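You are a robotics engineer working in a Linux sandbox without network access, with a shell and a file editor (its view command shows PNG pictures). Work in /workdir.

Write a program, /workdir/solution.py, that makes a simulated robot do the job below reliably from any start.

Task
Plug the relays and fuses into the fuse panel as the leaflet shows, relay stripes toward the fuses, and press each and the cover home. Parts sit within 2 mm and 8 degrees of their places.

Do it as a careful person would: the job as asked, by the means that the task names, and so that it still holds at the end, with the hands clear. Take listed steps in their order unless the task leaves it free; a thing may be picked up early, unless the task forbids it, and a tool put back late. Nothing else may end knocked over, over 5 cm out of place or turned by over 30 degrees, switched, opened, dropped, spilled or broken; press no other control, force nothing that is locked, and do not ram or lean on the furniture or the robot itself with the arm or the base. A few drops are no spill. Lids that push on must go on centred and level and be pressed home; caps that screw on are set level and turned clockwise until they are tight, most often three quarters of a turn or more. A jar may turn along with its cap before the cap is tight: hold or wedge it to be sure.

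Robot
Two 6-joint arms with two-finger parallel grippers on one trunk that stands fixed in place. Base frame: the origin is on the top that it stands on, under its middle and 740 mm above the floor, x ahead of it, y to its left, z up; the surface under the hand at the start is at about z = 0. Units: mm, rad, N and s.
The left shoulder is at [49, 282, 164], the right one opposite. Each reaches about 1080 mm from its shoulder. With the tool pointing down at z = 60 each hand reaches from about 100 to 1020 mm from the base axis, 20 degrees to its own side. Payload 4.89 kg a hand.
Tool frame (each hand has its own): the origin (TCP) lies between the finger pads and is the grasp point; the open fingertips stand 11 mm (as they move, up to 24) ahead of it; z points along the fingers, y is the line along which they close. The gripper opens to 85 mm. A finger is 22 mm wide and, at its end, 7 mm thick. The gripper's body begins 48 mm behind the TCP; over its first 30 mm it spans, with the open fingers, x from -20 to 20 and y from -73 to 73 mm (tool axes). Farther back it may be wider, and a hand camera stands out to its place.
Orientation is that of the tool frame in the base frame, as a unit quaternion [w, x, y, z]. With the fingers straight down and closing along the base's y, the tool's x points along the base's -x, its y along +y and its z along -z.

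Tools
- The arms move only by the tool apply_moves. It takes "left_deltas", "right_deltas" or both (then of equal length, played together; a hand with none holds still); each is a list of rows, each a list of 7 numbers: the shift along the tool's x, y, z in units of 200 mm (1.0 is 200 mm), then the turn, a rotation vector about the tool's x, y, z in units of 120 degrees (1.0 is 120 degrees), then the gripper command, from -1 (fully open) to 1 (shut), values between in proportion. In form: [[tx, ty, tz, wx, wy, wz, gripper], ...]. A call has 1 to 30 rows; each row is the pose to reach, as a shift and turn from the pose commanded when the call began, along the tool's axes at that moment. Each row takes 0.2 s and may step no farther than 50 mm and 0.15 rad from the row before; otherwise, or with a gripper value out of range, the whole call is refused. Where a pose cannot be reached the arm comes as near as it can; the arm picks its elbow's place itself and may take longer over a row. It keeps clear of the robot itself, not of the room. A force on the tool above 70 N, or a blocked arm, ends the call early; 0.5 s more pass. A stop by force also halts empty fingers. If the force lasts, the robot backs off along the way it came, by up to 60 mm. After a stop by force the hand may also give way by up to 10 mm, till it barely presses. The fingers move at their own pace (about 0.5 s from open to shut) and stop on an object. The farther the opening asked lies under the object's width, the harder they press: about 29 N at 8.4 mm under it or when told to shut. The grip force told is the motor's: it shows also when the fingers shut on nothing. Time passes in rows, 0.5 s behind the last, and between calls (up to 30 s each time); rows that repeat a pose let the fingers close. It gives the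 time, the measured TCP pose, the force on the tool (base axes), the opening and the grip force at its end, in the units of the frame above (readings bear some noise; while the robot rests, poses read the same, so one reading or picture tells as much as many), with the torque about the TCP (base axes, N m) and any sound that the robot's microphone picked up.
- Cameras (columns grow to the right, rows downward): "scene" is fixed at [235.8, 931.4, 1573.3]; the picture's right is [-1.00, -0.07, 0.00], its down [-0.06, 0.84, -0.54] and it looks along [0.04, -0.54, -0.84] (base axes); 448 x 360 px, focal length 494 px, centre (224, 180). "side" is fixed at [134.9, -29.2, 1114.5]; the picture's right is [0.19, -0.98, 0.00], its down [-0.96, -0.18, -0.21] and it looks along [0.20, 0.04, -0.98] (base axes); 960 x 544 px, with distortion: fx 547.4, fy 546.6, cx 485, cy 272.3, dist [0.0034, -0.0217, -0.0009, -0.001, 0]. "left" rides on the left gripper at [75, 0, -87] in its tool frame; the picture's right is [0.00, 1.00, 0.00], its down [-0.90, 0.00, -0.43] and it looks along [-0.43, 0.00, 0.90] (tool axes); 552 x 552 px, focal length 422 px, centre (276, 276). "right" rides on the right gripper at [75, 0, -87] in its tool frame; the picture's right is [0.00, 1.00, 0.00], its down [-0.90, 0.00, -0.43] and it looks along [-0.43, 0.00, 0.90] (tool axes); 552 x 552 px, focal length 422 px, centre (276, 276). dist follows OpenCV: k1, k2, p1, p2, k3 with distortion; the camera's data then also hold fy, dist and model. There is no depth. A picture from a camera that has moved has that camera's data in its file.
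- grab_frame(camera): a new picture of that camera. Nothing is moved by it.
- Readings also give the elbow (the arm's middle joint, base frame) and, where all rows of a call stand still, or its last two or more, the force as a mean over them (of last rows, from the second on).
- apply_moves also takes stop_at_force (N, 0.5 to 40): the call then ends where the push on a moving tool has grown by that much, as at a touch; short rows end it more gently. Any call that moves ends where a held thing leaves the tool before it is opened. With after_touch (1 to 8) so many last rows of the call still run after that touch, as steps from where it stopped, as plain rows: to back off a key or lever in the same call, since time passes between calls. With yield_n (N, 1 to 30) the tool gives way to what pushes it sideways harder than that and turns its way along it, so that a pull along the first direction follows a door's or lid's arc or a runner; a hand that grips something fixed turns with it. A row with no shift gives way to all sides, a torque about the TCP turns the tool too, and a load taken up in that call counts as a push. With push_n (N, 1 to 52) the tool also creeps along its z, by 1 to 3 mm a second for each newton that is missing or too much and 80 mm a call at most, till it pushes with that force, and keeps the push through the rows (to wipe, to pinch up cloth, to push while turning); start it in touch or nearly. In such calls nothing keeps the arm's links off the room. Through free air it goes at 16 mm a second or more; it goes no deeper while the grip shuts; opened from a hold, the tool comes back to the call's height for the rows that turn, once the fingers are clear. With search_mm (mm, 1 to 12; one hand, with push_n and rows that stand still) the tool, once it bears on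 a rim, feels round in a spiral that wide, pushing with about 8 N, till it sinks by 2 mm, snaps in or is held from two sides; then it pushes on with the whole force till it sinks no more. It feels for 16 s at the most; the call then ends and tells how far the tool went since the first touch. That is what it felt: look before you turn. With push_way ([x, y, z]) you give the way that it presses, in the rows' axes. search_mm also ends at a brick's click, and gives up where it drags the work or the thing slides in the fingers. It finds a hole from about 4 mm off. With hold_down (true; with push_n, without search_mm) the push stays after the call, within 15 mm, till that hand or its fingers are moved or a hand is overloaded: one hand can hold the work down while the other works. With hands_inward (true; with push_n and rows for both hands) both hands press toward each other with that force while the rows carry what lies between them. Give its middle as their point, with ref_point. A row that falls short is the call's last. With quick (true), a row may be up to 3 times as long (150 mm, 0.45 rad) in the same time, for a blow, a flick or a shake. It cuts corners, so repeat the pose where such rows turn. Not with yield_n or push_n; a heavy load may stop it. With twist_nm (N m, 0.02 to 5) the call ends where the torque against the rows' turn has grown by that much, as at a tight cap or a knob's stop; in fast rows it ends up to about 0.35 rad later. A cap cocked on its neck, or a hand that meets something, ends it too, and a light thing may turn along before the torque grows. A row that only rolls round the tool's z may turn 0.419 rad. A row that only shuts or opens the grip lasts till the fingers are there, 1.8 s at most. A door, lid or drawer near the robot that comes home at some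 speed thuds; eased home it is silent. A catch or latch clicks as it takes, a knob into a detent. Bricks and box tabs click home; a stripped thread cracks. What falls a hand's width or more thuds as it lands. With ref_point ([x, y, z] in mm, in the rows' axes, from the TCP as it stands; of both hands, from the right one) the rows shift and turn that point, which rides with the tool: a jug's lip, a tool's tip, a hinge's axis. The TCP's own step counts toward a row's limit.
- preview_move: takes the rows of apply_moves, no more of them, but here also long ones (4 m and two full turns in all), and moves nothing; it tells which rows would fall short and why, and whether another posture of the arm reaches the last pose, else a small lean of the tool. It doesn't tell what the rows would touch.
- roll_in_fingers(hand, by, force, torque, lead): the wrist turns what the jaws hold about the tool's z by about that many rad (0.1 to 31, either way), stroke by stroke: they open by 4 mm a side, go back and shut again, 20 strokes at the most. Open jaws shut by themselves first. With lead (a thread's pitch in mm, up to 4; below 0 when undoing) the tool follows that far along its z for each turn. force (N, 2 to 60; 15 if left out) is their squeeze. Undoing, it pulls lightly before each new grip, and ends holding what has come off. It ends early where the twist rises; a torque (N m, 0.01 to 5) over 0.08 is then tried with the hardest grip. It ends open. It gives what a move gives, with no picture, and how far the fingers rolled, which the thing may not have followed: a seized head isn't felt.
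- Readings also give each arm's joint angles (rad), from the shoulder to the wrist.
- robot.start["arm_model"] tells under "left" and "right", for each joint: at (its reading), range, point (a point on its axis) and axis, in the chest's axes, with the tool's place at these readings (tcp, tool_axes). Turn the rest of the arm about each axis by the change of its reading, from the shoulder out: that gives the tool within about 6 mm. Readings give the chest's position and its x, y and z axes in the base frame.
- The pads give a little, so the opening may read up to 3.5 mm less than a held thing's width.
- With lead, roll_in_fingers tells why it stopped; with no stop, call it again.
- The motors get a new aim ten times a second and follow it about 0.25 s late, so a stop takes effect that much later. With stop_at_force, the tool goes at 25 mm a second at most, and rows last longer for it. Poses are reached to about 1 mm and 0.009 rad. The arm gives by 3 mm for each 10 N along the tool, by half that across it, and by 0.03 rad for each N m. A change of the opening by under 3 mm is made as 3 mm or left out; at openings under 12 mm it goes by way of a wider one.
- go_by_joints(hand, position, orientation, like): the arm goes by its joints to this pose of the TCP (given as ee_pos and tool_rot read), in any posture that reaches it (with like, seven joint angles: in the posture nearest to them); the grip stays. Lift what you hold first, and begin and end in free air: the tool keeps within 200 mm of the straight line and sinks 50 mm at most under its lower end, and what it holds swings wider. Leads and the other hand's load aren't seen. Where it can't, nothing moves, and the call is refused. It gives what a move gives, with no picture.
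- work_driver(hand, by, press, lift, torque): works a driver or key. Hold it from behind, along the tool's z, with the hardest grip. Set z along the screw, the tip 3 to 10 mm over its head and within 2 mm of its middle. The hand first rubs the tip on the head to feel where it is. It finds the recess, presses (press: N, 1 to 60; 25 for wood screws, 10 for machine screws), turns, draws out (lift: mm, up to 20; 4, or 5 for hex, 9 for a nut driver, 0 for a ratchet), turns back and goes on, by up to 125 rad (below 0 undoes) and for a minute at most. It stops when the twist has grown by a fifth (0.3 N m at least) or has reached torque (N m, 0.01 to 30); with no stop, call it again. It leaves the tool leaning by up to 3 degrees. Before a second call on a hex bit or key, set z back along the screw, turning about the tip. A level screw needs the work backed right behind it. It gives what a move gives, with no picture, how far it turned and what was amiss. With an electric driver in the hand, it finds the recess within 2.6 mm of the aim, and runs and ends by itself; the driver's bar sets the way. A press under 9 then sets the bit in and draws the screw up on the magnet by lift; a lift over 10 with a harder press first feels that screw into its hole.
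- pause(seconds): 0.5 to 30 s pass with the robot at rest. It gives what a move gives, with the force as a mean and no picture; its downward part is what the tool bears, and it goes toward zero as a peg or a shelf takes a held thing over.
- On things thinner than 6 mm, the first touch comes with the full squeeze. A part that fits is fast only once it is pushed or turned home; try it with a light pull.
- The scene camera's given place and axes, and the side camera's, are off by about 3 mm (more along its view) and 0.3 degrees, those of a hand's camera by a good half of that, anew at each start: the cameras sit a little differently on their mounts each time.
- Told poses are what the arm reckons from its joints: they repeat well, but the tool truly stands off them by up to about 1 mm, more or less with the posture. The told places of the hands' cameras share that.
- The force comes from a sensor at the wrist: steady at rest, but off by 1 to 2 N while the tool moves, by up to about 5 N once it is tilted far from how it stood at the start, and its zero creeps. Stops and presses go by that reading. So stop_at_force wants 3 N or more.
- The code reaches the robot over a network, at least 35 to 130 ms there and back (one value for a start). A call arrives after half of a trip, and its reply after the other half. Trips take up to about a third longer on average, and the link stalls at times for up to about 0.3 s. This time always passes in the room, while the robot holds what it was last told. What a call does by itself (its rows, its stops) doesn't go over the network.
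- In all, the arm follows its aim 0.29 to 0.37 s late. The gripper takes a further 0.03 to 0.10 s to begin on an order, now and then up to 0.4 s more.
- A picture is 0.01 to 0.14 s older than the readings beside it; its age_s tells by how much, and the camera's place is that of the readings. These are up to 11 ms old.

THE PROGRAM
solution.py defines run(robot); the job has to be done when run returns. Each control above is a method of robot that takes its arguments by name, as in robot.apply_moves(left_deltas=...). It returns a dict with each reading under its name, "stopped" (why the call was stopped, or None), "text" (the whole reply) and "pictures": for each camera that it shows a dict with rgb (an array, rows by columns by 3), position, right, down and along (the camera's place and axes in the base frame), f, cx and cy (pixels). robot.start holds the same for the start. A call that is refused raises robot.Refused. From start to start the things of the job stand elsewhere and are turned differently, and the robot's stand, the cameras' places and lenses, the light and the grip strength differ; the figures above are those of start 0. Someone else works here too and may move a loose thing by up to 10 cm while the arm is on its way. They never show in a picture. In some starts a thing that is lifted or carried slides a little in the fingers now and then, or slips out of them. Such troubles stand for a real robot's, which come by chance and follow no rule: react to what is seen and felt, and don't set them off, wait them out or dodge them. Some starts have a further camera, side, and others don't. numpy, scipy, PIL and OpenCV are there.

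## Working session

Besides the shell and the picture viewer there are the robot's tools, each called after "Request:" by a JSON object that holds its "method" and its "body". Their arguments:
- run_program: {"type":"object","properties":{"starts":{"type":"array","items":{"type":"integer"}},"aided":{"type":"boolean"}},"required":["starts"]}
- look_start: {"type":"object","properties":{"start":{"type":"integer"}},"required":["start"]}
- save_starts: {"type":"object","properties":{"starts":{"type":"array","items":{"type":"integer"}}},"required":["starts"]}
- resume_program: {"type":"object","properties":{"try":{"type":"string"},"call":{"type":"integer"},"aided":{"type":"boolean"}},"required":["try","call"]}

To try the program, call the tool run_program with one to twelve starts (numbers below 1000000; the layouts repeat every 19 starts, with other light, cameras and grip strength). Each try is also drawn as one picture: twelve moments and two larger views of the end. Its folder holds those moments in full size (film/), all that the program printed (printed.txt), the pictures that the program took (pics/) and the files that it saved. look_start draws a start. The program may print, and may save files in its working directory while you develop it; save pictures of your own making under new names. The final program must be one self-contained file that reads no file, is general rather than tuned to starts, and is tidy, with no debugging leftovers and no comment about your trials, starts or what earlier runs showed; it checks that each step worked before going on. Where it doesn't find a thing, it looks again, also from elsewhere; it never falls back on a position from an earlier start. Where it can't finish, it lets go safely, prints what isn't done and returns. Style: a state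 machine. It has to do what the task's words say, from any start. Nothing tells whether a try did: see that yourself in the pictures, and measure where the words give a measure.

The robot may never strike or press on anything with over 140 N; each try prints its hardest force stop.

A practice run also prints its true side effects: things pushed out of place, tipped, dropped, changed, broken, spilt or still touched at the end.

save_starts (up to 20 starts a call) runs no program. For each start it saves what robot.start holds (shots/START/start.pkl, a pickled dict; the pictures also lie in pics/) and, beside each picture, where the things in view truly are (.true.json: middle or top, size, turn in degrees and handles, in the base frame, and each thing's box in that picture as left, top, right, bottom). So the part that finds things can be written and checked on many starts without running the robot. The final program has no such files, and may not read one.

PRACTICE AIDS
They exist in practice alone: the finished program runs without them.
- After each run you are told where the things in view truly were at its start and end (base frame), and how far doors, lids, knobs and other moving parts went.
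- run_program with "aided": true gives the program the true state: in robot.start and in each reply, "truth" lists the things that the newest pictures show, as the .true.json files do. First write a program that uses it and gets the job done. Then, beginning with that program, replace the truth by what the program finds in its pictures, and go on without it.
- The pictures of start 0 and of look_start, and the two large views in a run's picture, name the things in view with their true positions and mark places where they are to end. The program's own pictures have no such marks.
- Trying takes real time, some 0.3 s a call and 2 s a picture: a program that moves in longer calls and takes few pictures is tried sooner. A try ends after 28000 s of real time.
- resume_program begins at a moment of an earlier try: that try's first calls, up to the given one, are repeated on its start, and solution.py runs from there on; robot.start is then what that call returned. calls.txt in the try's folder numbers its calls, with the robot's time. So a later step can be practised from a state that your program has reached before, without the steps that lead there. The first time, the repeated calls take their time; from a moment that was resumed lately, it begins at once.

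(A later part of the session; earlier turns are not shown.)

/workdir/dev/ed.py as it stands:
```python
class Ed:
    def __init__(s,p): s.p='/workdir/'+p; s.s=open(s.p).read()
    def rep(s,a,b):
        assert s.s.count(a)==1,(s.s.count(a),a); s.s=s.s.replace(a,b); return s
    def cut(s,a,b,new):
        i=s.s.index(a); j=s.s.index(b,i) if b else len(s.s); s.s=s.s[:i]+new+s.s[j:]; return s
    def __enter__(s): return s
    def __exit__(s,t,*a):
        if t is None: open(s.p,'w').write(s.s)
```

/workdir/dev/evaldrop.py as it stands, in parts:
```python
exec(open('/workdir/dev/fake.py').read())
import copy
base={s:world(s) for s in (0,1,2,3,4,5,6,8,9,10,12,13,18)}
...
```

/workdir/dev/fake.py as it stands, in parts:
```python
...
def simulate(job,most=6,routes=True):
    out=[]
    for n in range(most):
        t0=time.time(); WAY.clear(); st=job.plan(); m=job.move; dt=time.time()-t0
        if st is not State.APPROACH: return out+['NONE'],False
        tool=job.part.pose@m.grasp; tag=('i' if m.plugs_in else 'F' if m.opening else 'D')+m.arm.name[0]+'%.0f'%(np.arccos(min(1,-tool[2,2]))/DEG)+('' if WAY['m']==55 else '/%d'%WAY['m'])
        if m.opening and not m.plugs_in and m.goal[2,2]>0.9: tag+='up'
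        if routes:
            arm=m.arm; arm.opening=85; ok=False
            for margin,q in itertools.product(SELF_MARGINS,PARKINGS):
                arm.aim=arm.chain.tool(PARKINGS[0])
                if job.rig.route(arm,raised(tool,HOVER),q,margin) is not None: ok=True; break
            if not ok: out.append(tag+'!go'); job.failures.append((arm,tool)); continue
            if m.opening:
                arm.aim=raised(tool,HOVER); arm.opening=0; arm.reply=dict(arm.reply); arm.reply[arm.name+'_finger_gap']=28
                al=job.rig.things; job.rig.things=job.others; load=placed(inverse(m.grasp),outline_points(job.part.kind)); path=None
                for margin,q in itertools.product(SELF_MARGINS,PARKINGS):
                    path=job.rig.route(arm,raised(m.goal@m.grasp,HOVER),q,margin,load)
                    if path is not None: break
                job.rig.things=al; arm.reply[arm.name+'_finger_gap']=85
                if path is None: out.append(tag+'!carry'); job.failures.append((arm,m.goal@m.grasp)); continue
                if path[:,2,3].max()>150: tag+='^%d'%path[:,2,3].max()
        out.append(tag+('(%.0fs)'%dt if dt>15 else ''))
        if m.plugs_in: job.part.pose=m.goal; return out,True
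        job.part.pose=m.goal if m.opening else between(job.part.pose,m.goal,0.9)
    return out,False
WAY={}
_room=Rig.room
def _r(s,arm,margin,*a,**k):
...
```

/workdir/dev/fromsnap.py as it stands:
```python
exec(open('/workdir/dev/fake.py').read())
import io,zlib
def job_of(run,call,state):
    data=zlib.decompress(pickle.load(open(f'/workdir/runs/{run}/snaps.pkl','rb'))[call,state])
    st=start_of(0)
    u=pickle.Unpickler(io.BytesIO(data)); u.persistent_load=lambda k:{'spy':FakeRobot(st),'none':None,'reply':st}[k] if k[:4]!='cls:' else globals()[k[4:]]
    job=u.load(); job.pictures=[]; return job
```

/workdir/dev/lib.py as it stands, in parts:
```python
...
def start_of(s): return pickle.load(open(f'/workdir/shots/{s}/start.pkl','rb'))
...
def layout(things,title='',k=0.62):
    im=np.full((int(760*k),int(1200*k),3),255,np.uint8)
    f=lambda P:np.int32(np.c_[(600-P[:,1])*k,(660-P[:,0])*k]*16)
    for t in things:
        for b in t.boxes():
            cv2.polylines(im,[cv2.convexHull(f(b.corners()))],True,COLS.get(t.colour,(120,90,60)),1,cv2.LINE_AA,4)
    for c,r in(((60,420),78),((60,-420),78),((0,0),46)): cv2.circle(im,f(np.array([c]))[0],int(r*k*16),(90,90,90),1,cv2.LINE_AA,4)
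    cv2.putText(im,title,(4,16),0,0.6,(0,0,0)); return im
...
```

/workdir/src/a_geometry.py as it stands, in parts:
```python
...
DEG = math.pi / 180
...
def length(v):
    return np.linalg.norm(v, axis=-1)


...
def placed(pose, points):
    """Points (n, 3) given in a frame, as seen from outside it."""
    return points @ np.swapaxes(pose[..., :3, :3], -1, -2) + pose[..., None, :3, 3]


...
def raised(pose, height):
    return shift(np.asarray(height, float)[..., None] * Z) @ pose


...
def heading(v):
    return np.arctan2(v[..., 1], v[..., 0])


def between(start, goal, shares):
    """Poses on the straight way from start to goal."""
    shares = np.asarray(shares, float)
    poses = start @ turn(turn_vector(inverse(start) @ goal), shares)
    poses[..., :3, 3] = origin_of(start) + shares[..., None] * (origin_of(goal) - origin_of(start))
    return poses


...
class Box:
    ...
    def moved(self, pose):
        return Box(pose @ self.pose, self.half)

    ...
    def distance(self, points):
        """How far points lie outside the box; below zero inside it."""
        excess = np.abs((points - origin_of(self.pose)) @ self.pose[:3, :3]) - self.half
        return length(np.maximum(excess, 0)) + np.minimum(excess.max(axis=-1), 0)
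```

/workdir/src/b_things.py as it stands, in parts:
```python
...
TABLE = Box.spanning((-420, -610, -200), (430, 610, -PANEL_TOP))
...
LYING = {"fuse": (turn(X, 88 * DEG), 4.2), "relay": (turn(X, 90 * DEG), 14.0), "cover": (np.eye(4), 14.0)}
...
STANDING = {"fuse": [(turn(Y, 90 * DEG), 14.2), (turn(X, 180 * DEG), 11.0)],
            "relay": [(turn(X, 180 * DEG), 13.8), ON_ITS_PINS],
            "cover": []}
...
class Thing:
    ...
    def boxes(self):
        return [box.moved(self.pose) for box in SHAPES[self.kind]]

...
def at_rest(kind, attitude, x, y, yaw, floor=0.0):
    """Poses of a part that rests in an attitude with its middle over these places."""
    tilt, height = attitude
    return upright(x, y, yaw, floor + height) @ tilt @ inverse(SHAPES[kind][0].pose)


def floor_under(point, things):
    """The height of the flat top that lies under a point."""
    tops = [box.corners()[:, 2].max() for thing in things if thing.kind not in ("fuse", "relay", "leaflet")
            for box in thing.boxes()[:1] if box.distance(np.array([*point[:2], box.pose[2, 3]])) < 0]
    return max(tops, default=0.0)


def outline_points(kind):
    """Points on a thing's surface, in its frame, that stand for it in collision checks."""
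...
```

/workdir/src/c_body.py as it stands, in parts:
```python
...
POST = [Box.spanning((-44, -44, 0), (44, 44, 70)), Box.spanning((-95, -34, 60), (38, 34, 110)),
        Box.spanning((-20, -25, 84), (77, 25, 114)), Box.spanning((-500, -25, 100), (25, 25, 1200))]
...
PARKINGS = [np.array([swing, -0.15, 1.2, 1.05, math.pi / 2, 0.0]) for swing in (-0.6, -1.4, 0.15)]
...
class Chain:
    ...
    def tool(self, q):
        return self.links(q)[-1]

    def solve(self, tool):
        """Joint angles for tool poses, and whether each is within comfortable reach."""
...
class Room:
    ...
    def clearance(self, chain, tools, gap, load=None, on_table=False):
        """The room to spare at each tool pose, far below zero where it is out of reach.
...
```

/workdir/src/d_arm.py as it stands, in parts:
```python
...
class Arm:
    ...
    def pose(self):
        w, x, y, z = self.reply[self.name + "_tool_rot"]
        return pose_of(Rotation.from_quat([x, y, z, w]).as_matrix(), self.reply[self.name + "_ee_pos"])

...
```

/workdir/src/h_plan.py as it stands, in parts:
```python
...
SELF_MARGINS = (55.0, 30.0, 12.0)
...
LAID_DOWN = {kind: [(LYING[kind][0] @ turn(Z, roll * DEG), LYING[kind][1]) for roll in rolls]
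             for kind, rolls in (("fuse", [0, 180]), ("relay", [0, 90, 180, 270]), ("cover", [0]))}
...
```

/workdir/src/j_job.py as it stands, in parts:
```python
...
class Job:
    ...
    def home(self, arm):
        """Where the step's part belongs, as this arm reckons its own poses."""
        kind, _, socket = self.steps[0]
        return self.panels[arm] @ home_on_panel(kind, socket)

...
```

```bash
cd /workdir; cat > /tmp/a.py <<'E'
exec(open('/workdir/dev/fromsnap.py').read())
job=job_of('021_start206',619,'APPROACH')
m=job.move; arm=m.arm; tool=job.part.pose@m.grasp
print(tool, arm.chain.solve(tool))
for mg in SELF_MARGINS:
  for q in PARKINGS:
    room=job.rig.room(arm,mg,postures=[q]); 
    print(mg,q[0],room.clearance(arm.chain,raised(tool,np.array([2,12,40,80])),85),room.clearance(arm.chain,raised(tool,np.array([2,12,40,80])),0))
print(start_of(0)['arm_model']['right'])
cv2.imwrite('work/m.png',layout(job.rig.things)[...,::-1])
E
OMP_NUM_THREADS=1 python3 /tmp/a.py; ls runs/021_start206 runs/021_start206/film | head -30
```

```text
[[   0.62   -0.39   -0.68  130.6 ]
 [  -0.76   -0.52   -0.39 -336.3 ]
 [  -0.2     0.76   -0.62   29.79]
 [   0.      0.      0.      1.  ]] (array([ 1.04,  0.82,  1.53,  2.34,  0.66, -2.9 ]), np.True_)
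55.0 -0.6 [-14.96 -67.48 -88.15 -96.52] [-59.93 -67.48 -85.91 -93.3 ]
55.0 -1.4 [-14.96 -49.39 -65.79 -82.81] [-43.46 -49.39 -65.79 -82.81]
55.0 0.15 [-14.96 -32.29 -33.11 -40.76] [-30.03 -28.85 -21.87 -24.7 ]
30.0 -0.6 [-14.96 -48.73 -69.4  -77.77] [-41.18 -48.73 -67.16 -74.55]
30.0 -1.4 [-14.96 -30.64 -47.04 -64.06] [-24.71 -30.64 -47.04 -64.06]
30.0 0.15 [-14.96 -13.54 -14.36 -22.01] [-11.28 -10.1   -3.12  -5.95]
12.0 -0.6 [-14.96 -35.23 -55.9  -64.27] [-27.68 -35.23 -53.66 -61.05]
12.0 -1.4 [-14.96 -17.14 -33.54 -50.56] [-11.21 -17.14 -33.54 -50.56]
12.0 0.15 [-14.96  -4.96  -0.86  -8.51] [0.92 3.4  8.39 7.55]
{'at': [-0.12305, 0.04416, 0.0, 1.55003, 1.59436, 1.5708, -0.12339], 'range': [[-2.96706, 2.96706], [-1.65806, 1.95477], [0.0, 0.0], [0.03491, 2.86234], [-1.15192, 4.76475], [-2.96706, 2.96706], [-3.05433, 3.05433]], 'point': [[60.0, -420.0, 0.0], [76.9, -283.0, 0.0], [76.9, -283.0, 0.0], [79.5, -415.4, 424.6], [468.4, -463.4, 415.4], [484.0, -337.4, 415.4], [583.3, -349.7, 315.4]], 'axis': [[0.0, 0.0, 1.0], [0.1227, 0.9924, 0.0], [0.0, 0.0, 0.0], [0.1227, 0.9924, 0.0], [-0.1227, -0.9924, 0.0], [-0.9924, 0.1227, 0.0], [0.0, 0.0, -1.0]], 'slides': [False, False, False, False, False, False, False], 'tcp': [583.3, -349.7, 173.4], 'tool_axes': [[-1.0, -0.0003, 0.0], [-0.0003, 1.0, 0.0], [0.0, 0.0, -1.0]]}
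runs/021_start206:
calls.txt
film
film.png
log.txt
pics
printed.txt
shots.pkl
snaps.pkl
solution.py

runs/021_start206/film:
00_0s.png
01_56s.png
02_114s.png
03_201s.png
04_327s.png
05_528s.png
06_727s.png
07_1001s.png
08_1238s.png
09_1530s.png
10_1786s.png
11_2195s.png
```

```bash
cd /workdir; sed -n 205,234p runs/021_start206/log.txt | cut -c1-220; grep -h -A3 "left the tool" runs/0{18,19,21}_*/log.txt | grep -E "left the tool|stock" | cut -c1-330 | sed 's/  */ /g'
```

```text
SET_DOWN 9  #502 t973 r580
      #504 l [ 212.9 -209.6   27.2] F [-1.3  0.7  2.3] gap 29.2 4 stop 
LOCATE 9 ('fuse', 'orange') #506 t981 r583
    examine pic 95 [ 211.1 -208.6    4.2] z [10. -0.  0.] ev 0.89 True
    examine pic 96 [ 210.9 -208.3    4.2] z [10. -0.  0.] ev 0.87 True
PLAN 9  #513 t994 r589
    move left plug lean 48 open 45.1 merit 2.00 to [339.6 -72.3  48. ]
APPROACH 9  #513 t994 r590
    refit pic 97 [-0.5 -0.   0. ] 0.6deg ev 0.87
PICK 9  #518 t1007 r594
CARRY 9  #523 t1014 r597
PLUG_IN 9  #527 t1021 r601
      #529 l [340.2 -93.   62.2] F [-0.1 -1.9 -2.7] gap 29.2 8 stop off [ 0.6 -0.8  6.4]
      #530 l [340.1 -93.2  60.8] F [ 0.  -2.4 -1.7] gap 29.2 8 stop off [ 0.5 -0.9  5.1]
      #531 l [340.  -93.7  60.1] F [-1.1  0.  10.6] gap 29.2 13  off [ 0.4 -1.3  4.6]
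PRESS 9  #533 t1033 r605
    refit pic 100 [ 0.3 -0.   0. ] 0.3deg ev 0.82
      #538 l [339.8 -73.9  71.4] F [-1.   0.9  2.6] gap 0.0 28 stop  heard: snap
LOCATE 10 ('fuse', 'orange') #539 t1042 r609
    examine pic 101 [ 209.7 -367.8    4.2] z [10. -2.  0.] ev 0.92 True
    examine pic 102 [ 209.6 -367.9    4.2] z [10. -2.  0.] ev 0.90 True
PLAN 10  #550 t1070 r618
    move right plug lean 48 open 45.1 merit 1.61 to [ 339.5 -154.1   48. ]
APPROACH 10  #550 t1070 r618
    refit pic 103 [ 0.6 -0.4  0. ] 1.3deg ev 0.86
PICK 10  #556 t1085 r624
      #561 r [ 227.4 -371.9   65.5] F [ 0.4  2.3 -3. ] gap 0.0  stopped in row 4 (right hand): the held thing left the tool; the commanded pose is now the measured one 
CARRY 10  #561 t1092 r627
SURVEY 10  #562 t1094 r627
    stock 18 [('relay block', 369, 226), ('fuse block', 369, -333), ('red fuse', 524, -243), ('orange fuse', 123, -347), ('blue fuse', 417, -240), ('cover', 502, -3)]
 #905 r [ 433.5 -197.9 144.8] F [ 1.6 1. -0.7] gap 0.0 stopped in row 20 (right hand): the held thing left the tool; the commanded pose is now the measured one heard: thud
 stock 18 [('relay block', 318, 174), ('fuse block', 320, -386), ('blue fuse', 514, -155), ('cover', 449, -22)]
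 #995 r [ 424.4 -209.7 115.5] F [-2.4 -0.2 0.5] gap 0.0 stopped in row 9 (right hand): the held thing left the tool; the commanded pose is now the measured one 
 stock 18 [('fuse block', 320, -386), ('relay block', 319, 174), ('blue fuse', 441, -188), ('cover', 450, -22)]
 #102 r [404.5 121.4 108. ] F [ 0.4 -1. -3. ] gap 0.0 stopped in row 17 (right hand): the held thing left the tool; the commanded pose is now the measured one 
 stock 18 [('relay block', 376, 334), ('fuse block', 370, -236), ('blue fuse', 560, -165), ('green fuse', 512, -318), ('orange fuse', 549, -379), ('green fuse', 266, -218), ('yellow fuse', 451, -123), ('red fuse', 193, -23), ('yellow fuse', 490, -183), ('blue relay', 278, 434), ('orange fuse', 347, -114), ('blue relay', 264, 
 #333 r [237. 139.8 90.6] F [ 0.3 0.5 -0.2] gap 0.0 stopped in row 7 (right hand): the held thing left the tool; the commanded pose is now the measured one 
 stock 18 [('fuse block', 370, -235), ('relay block', 376, 334), ('blue fuse', 560, -165), ('orange fuse', 549, -379), ('yellow fuse', 451, -123), ('blue relay', 264, 292), ('yellow fuse', 491, -183), ('green fuse', 513, -318), ('green fuse', 266, -218), ('red fuse', 194, -23), ('orange fuse', 346, -115), ('blue relay', 140, 
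 #467 l [205.8 162.4 92.1] F [-2.4 1.2 0. ] gap 0.0 stopped in row 7 (left hand): the held thing left the tool; the commanded pose is now the measured one 
 stock 18 [('fuse block', 370, -236), ('relay block', 376, 334), ('blue fuse', 560, -164), ('orange fuse', 549, -378), ('blue relay', 201, 136), ('yellow fuse', 490, -183), ('green fuse', 513, -318), ('green fuse', 265, -217), ('yellow fuse', 452, -122), ('red fuse', 193, -23), ('orange fuse', 347, -113), ('white relay', 253,
 #199 l [404.9 45.4 139. ] F [-0.8 -1. 0.7] gap 0.0 stopped in row 24 (left hand): the held thing left the tool; the commanded pose is now the measured one 
 stock 18 [('relay block', 472, 421), ('fuse block', 369, -135), ('yellow fuse', 460, 81), ('green fuse', 319, -19), ('yellow fuse', 475, -196), ('green fuse', 214, -20), ('blue fuse', 472, -138), ('orange fuse', 518, -24), ('red fuse', 209, 85), ('orange fuse', 444, -268), ('blue relay', 284, 54), ('cover', 527, 174), ('whit
 #365 l [474.7 90.7 112.3] F [-0.5 0.7 -0.4] gap 0.0 stopped in row 21 (left hand): the held thing left the tool; the commanded pose is now the measured one 
 stock 18 [('fuse block', 369, -135), ('relay block', 471, 421), ('yellow fuse', 460, 233), ('blue fuse', 473, -138), ('yellow fuse', 475, -195), ('red fuse', 208, 84), ('green fuse', 318, -19), ('orange fuse', 444, -269), ('orange fuse', 519, -24), ('green fuse', 214, -19), ('cover', 527, 175)]
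 #528 r [ 448. -175.4 88.7] F [ 1.4 -0.6 0.4] gap 0.0 stopped in row 5 (right hand): the held thing left the tool; the commanded pose is now the measured one 
 stock 18 [('relay block', 472, 421), ('fuse block', 368, -135), ('blue fuse', 472, -139), ('orange fuse', 517, -24), ('yellow fuse', 628, -193), ('red fuse', 209, 85), ('orange fuse', 444, -268), ('green fuse', 214, -20), ('green fuse', 318, -20), ('cover', 527, 174)]
 #661 l [307.7 186.4 97.2] F [ 0.8 0.7 -0.7] gap 0.0 stopped in row 24 (left hand): the held thing left the tool; the commanded pose is now the measured one 
 stock 18 [('relay block', 472, 422), ('fuse block', 369, -135), ('blue fuse', 473, -138), ('green fuse', 274, 81), ('green fuse', 319, -19), ('red fuse', 209, 85), ('orange fuse', 444, -268), ('orange fuse', 518, -23), ('cover', 527, 175)]
 #561 r [ 227.4 -371.9 65.5] F [ 0.4 2.3 -3. ] gap 0.0 stopped in row 4 (right hand): the held thing left the tool; the commanded pose is now the measured one 
 stock 18 [('relay block', 369, 226), ('fuse block', 369, -333), ('red fuse', 524, -243), ('orange fuse', 123, -347), ('blue fuse', 417, -240), ('cover', 502, -3)]
```

View /workdir/runs/021_start206/film/08_1238s.png

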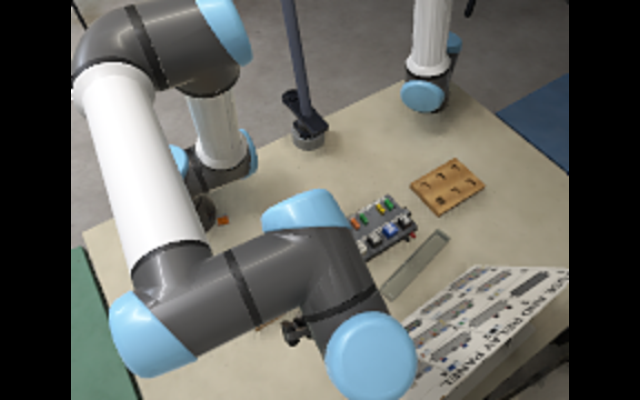

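```bash
cd /workdir; cat > dev/evalnear.py <<'E'
exec(open('/workdir/dev/evaldrop.py').read().split("if __name__")[0])
def near(seed):
    rng=np.random.default_rng(seed); s=rng.choice(list(base)); job=copy.deepcopy(base[s]); n=rng.integers(0,13)
    for i in range(n+1):
        k,c,_=job.steps[0]; job.part=[t for t in job.rig.things if (t.kind,t.colour)==(k,c) and t not in job.fixed][0]
        if i<n: job.part.pose=job.home(job.rig.arms[0]); job.fixed.append(job.part); job.steps=job.steps[1:]
    while True:
        c=[(60,420),(60,-420),(60,420),(60,-420),(0,0)][rng.integers(5)]; b=rng.uniform(-1.4,1.4); r=rng.uniform(70,150)
        xy=c+r*np.array([np.cos(b),np.sin(b)]); atts=LAID_DOWN[k][:4]*2+STANDING[k]; a=rng.integers(len(atts))
        fl=floor_under(np.r_[xy,0],job.others); job.part.pose=at_rest(k,atts[a],*xy,rng.uniform(0,6.3),fl)
        pts=placed(job.part.pose,outline_points(k))
        if min(b.distance(pts).min() for b in POST+[b for t in job.others for b in t.boxes()])>-0.5 and min(length(pts[:,:2]-(60,y)).min() for y in(420,-420))>76 and xy[0]>80 and TABLE.moved(job.fixed[0].pose).distance(np.r_[xy,-100])<-10: break
    return job,f'{seed} L{s} n{n} {job.part.name} {xy.round()} r{r:.0f} b{b/DEG*np.sign(-c[1] or 1):.0f} att{a}'
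if __name__=='__main__':
  good=0; seeds=eval(sys.argv[1])
  for seed in seeds:
    job,txt=near(seed); t0=time.time(); seq,ok=simulate(job,8); good+=ok
    if not ok or len(seq)>3 or len(sys.argv)>2: print(txt,'+'.join(seq),'' if ok else 'FAIL','%.0fs'%(time.time()-t0),flush=True)
  print(good,'of',len(seeds))
E
python3 - <<'E'
exec(open('/workdir/dev/ed.py').read())
with Ed('dev/fake.py') as e:
    e.rep("""            arm=m.arm; arm.opening=85; ok=False
            for margin,q in itertools.product(SELF_MARGINS,PARKINGS):
                arm.aim=arm.chain.tool(PARKINGS[0])
""","""            arm=m.arm; ok=False
            for op,margin,q in itertools.product((85,m.opening),SELF_MARGINS,PARKINGS):
                arm.aim=arm.chain.tool(PARKINGS[0]); arm.opening=op; arm.reply=dict(arm.reply); arm.reply[arm.name+'_finger_gap']=op
""")
E
export OMP_NUM_THREADS=1; (timeout 560 python3 dev/evalnear.py "range(0,30)" > /tmp/n1.txt 2>&1 &  timeout 560 python3 dev/evalnear.py "range(30,60)" > /tmp/n2.txt 2>&1; wait); cat /tmp/n1.txt /tmp/n2.txt
```

```text
0 L13 n8 green fuse [ 183. -382.] r128 b17 att5 Dl52+Dl36+Dl0+Dl0+Dl0+Dl0+Dl0+Dl0 FAIL 11s
1 L6 n6 yellow fuse [ 139. -542.] r146 b-57 att5 Dr52+Dl52+Dl52+Dl52+Dl52+Dl52+Dl52+Dl52 FAIL 5s
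2 L12 n3 blue relay [ 178. -446.] r121 b-12 att6 Dl52/30+Dl52/30+Dl52/30+Dl52/30+Dl52/30+Dl52/30+Dl52/30+Dl52/30 FAIL 69s
5 L9 n10 orange fuse [141. 457.] r89 b-24 att5 NONE FAIL 1s
6 L5 n6 yellow fuse [153. 384.] r100 b21 att2 Dr52/12+Dr52/30+Fr38/30+il38  6s
7 L18 n8 green fuse [ 123. -359.] r88 b44 att5 NONE FAIL 1s
13 L13 n11 red fuse [172. 344.] r135 b34 att5 Dr52+Dl36+Dl36+Dl36+Dl18+Dl18+Dl18+Dl18 FAIL 6s
15 L18 n9 orange fuse [ 157. -323.] r138 b45 att5 Dl52+Dl36+Dl36+Dl18+Dl18+Dl18+Dl0+Dl0 FAIL 6s
17 L10 n10 orange fuse [177. 396.] r119 b12 att2 Dl52/30+Fr47/30+Fr2+ir43  6s
19 L8 n5 yellow fuse [140. 500.] r113 b-45 att4 Dl36/12+Dl36+Dr52+Dr52+Dl52+Dl36+Dl18+Dl18 FAIL 11s
21 L3 n10 orange fuse [ 82. -93.] r124 b-49 att4 Dl18+Dl18+Dl0+Dl0+Dl0+Dl0+Dl0+Dl0 FAIL 62s
23 L0 n9 orange fuse [ 119. -485.] r87 b-48 att5 NONE FAIL 1s
24 L4 n4 white relay [ 168. -397.] r111 b12 att4 Dl52/30+Dl52/30+Fl35/30+il45  17s
26 L13 n6 yellow fuse [105. 301.] r127 b69 att1 Dl36/30+Fr62/30+Fr2+ir28  7s
27 L0 n9 orange fuse [ 81. -23.] r85 b-15 att5 NONE FAIL 1s
28 L9 n11 red fuse [ 87. 514.] r97 b-74 att0 NONE FAIL 2s
18 of 30
30 L1 n3 blue relay [ 109. -527.] r117 b-65 att4 Dr36/12+Fr50/12+Fl0+il45  16s
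31 L8 n11 red fuse [155. 470.] r108 b-28 att0 Dl52/12+Fr47/30+Fl2+il48  7s
36 L4 n2 blue relay [106. 511.] r102 b-63 att3 Dl52/12+Dl52/12+Fr55/12+Fl10+ir45  23s
38 L3 n6 yellow fuse [168. 389.] r112 b16 att4 Dr52/30+Dr52+Dl36+Dl18+Dl18+Dl0+Dl0+Dl0 FAIL 30s
39 L18 n6 yellow fuse [ 109. -501.] r95 b-58 att3 NONE FAIL 2s
40 L8 n9 orange fuse [157. 413.] r97 b4 att5 Dl52/12+Dr52/30+Dl52/30+Dr52+Dr52+Dr52+Dr52+Dr52 FAIL 6s
47 L1 n9 orange fuse [ 153. -523.] r139 b-48 att1 Dr36/30+Dl52/30+Dl52/30+ir43  9s
50 L12 n10 orange fuse [ 207. -400.] r148 b8 att5 Dl52+Dl52+Dl52+Dl52+Dl52+Dl52+Dl52+Dl52 FAIL 4s
52 L18 n8 green fuse [ 188. -452.] r132 b-14 att5 Dl52/30+Dl52+Dl36+Dl18+Dl18+Dl0+Dl0+Dl0 FAIL 13s
55 L18 n10 orange fuse [ 183. -341.] r146 b33 att4 Dl52+Dl18+Dl0+Dl0+Dl0+Dl0+Dl0+Dl0 FAIL 59s
59 L12 n7 green fuse [ 108. -508.] r100 b-61 att4 Dr52/12+Dr36/12+Dr36/30+Dl52+Dr36+Dl36+Dl36+Dl36 FAIL 12s
23 of 30
```

```bash
cd /workdir; python3 - <<'E'
exec(open('/workdir/dev/ed.py').read())
with Ed('dev/fake.py') as e:
    e.rep("""        job.part.pose=m.goal if m.opening else between(job.part.pose,m.goal,0.9)
""","""        job.part.pose=m.goal if m.opening else between(job.part.pose,m.goal,0.9)
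        if not m.opening and job.part.kind=='fuse' and abs(job.part.pose[2,1])<0.3:
            c=job.part.centre; job.part.pose=at_rest('fuse',LYING['fuse'],*c[:2],heading(job.part.pose[:3,1])+np.pi/2,floor_under(c,job.others))
""")
E
cat > /tmp/b.py <<'E'
exec(open('/workdir/dev/evalnear.py').read().split("\nif __name__")[0])
if sys.argv[1]=='1': PARKINGS+= [np.array([swing, -0.15, 1.2, 1.05, math.pi / 2, 0.0]) for swing in (-2.3,0.7)]
for seed in (0,1,2,5,7,13,15,19,21,23,27,28,38,39,40,50,52,55,59):
    job,txt=near(seed); t0=time.time(); seq,ok=simulate(job,8)
    print(txt,'+'.join(seq),'' if ok else 'FAIL','%.0fs'%(time.time()-t0),flush=True)
E
export OMP_NUM_THREADS=1; (timeout 560 python3 /tmp/b.py 0 > /tmp/n1.txt 2>&1 &  timeout 560 python3 /tmp/b.py 1 > /tmp/n2.txt 2>&1; wait); cat /tmp/n1.txt; echo; cat /tmp/n2.txt
```

```text
0 L13 n8 green fuse [ 183. -382.] r128 b17 att5 Dl52+Dl36+Fr43+il43  11s
1 L6 n6 yellow fuse [ 139. -542.] r146 b-57 att5 Dr52+ir43/30  3s
2 L12 n3 blue relay [ 178. -446.] r121 b-12 att6 Dl52/30+Dl52/30+Dl52/30+Dl52/30+Dl52/30+Dl52/30+Dl52/30+Dl52/30 FAIL 76s
5 L9 n10 orange fuse [141. 457.] r89 b-24 att5 NONE FAIL 1s
7 L18 n8 green fuse [ 123. -359.] r88 b44 att5 NONE FAIL 1s
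13 L13 n11 red fuse [172. 344.] r135 b34 att5 Dr52+ir48  1s
15 L18 n9 orange fuse [ 157. -323.] r138 b45 att5 Dl52+ir43  1s
19 L8 n5 yellow fuse [140. 500.] r113 b-45 att4 Dl36/12+Fl32/30+ir33  3s
21 L3 n10 orange fuse [ 82. -93.] r124 b-49 att4 Dl18+Fr3+il48  4s
23 L0 n9 orange fuse [ 119. -485.] r87 b-48 att5 NONE FAIL 1s
27 L0 n9 orange fuse [ 81. -23.] r85 b-15 att5 NONE FAIL 1s
28 L9 n11 red fuse [ 87. 514.] r97 b-74 att0 NONE FAIL 2s
38 L3 n6 yellow fuse [168. 389.] r112 b16 att4 Dr52/30+Dr52+Fr28+il43  4s
39 L18 n6 yellow fuse [ 109. -501.] r95 b-58 att3 NONE FAIL 2s
40 L8 n9 orange fuse [157. 413.] r97 b4 att5 Dl52/12+Dl36/12+Dl52/30+Fl32/30+Fl2+il48  10s
50 L12 n10 orange fuse [ 207. -400.] r148 b8 att5 Dl52+ir48  1s
52 L18 n8 green fuse [ 188. -452.] r132 b-14 att5 Dl52/30+Dl52+Fl23+il43  8s
55 L18 n10 orange fuse [ 183. -341.] r146 b33 att4 Dl52+Fl28+il43  3s
59 L12 n7 green fuse [ 108. -508.] r100 b-61 att4 Dr52/12+Dr36/12+Fr37/12+ir53  7s

0 L13 n8 green fuse [ 183. -382.] r128 b17 att5 Dl52+il28/30  2s
1 L6 n6 yellow fuse [ 139. -542.] r146 b-57 att5 Dr52+ir43/30  4s
2 L12 n3 blue relay [ 178. -446.] r121 b-12 att6 Dl52/30+Dl52/30+Dl52/30+Dl52/30+Dl52/30+Dl52/30+Dl52/30+Dl52/30 FAIL 82s
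5 L9 n10 orange fuse [141. 457.] r89 b-24 att5 NONE FAIL 1s
7 L18 n8 green fuse [ 123. -359.] r88 b44 att5 NONE FAIL 1s
13 L13 n11 red fuse [172. 344.] r135 b34 att5 Dr36+ir48  1s
15 L18 n9 orange fuse [ 157. -323.] r138 b45 att5 Dl36+Fl23+ir38  3s
19 L8 n5 yellow fuse [140. 500.] r113 b-45 att4 Dl36/12+Fl32/30+ir33  3s
21 L3 n10 orange fuse [ 82. -93.] r124 b-49 att4 Dl18+Fr3+il48  5s
23 L0 n9 orange fuse [ 119. -485.] r87 b-48 att5 NONE FAIL 1s
27 L0 n9 orange fuse [ 81. -23.] r85 b-15 att5 NONE FAIL 1s
28 L9 n11 red fuse [ 87. 514.] r97 b-74 att0 NONE FAIL 2s
38 L3 n6 yellow fuse [168. 389.] r112 b16 att4 Dr52/30+Dr52+Fr8+ir48  5s
39 L18 n6 yellow fuse [ 109. -501.] r95 b-58 att3 NONE FAIL 2s
40 L8 n9 orange fuse [157. 413.] r97 b4 att5 Dl52/12+Dl36/12+Dl52/30+Fl32/30+Fl2+il48  11s
50 L12 n10 orange fuse [ 207. -400.] r148 b8 att5 Dl52+ir48  1s
52 L18 n8 green fuse [ 188. -452.] r132 b-14 att5 Dl52/30+Dl52+Fl23+il43  8s
55 L18 n10 orange fuse [ 183. -341.] r146 b33 att4 Dl52+Fl13+il43  4s
59 L12 n7 green fuse [ 108. -508.] r100 b-61 att4 Dr52/12+Dr36/12+Fr37/12+ir53  8s
```

```bash
cd /workdir; cat > /tmp/b.py <<'E'
exec(open('/workdir/dev/evalnear.py').read().split("\nif __name__")[0])
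job,txt=near(2); ims=[]
for i in range(3):
    ims.append(layout(job.rig.things,txt,0.5)); print(simulate(job,1),job.part.centre)
for s in (28,39,5):
    job,txt=near(s); ims.append(layout(job.rig.things,txt,0.5))
cv2.imwrite('work/m.png',np.vstack([np.hstack(ims[i:i+2]) for i in (0,2,4)])[...,::-1])
E
OMP_NUM_THREADS=1 python3 /tmp/b.py
```

```text
(['Dl52/30'], False) [ 174.72 -463.61   14.  ]
(['Dl52/30'], False) [ 188.51 -475.18   14.  ]
(['Dl52/30'], False) [ 172.92 -466.18   14.  ]
```

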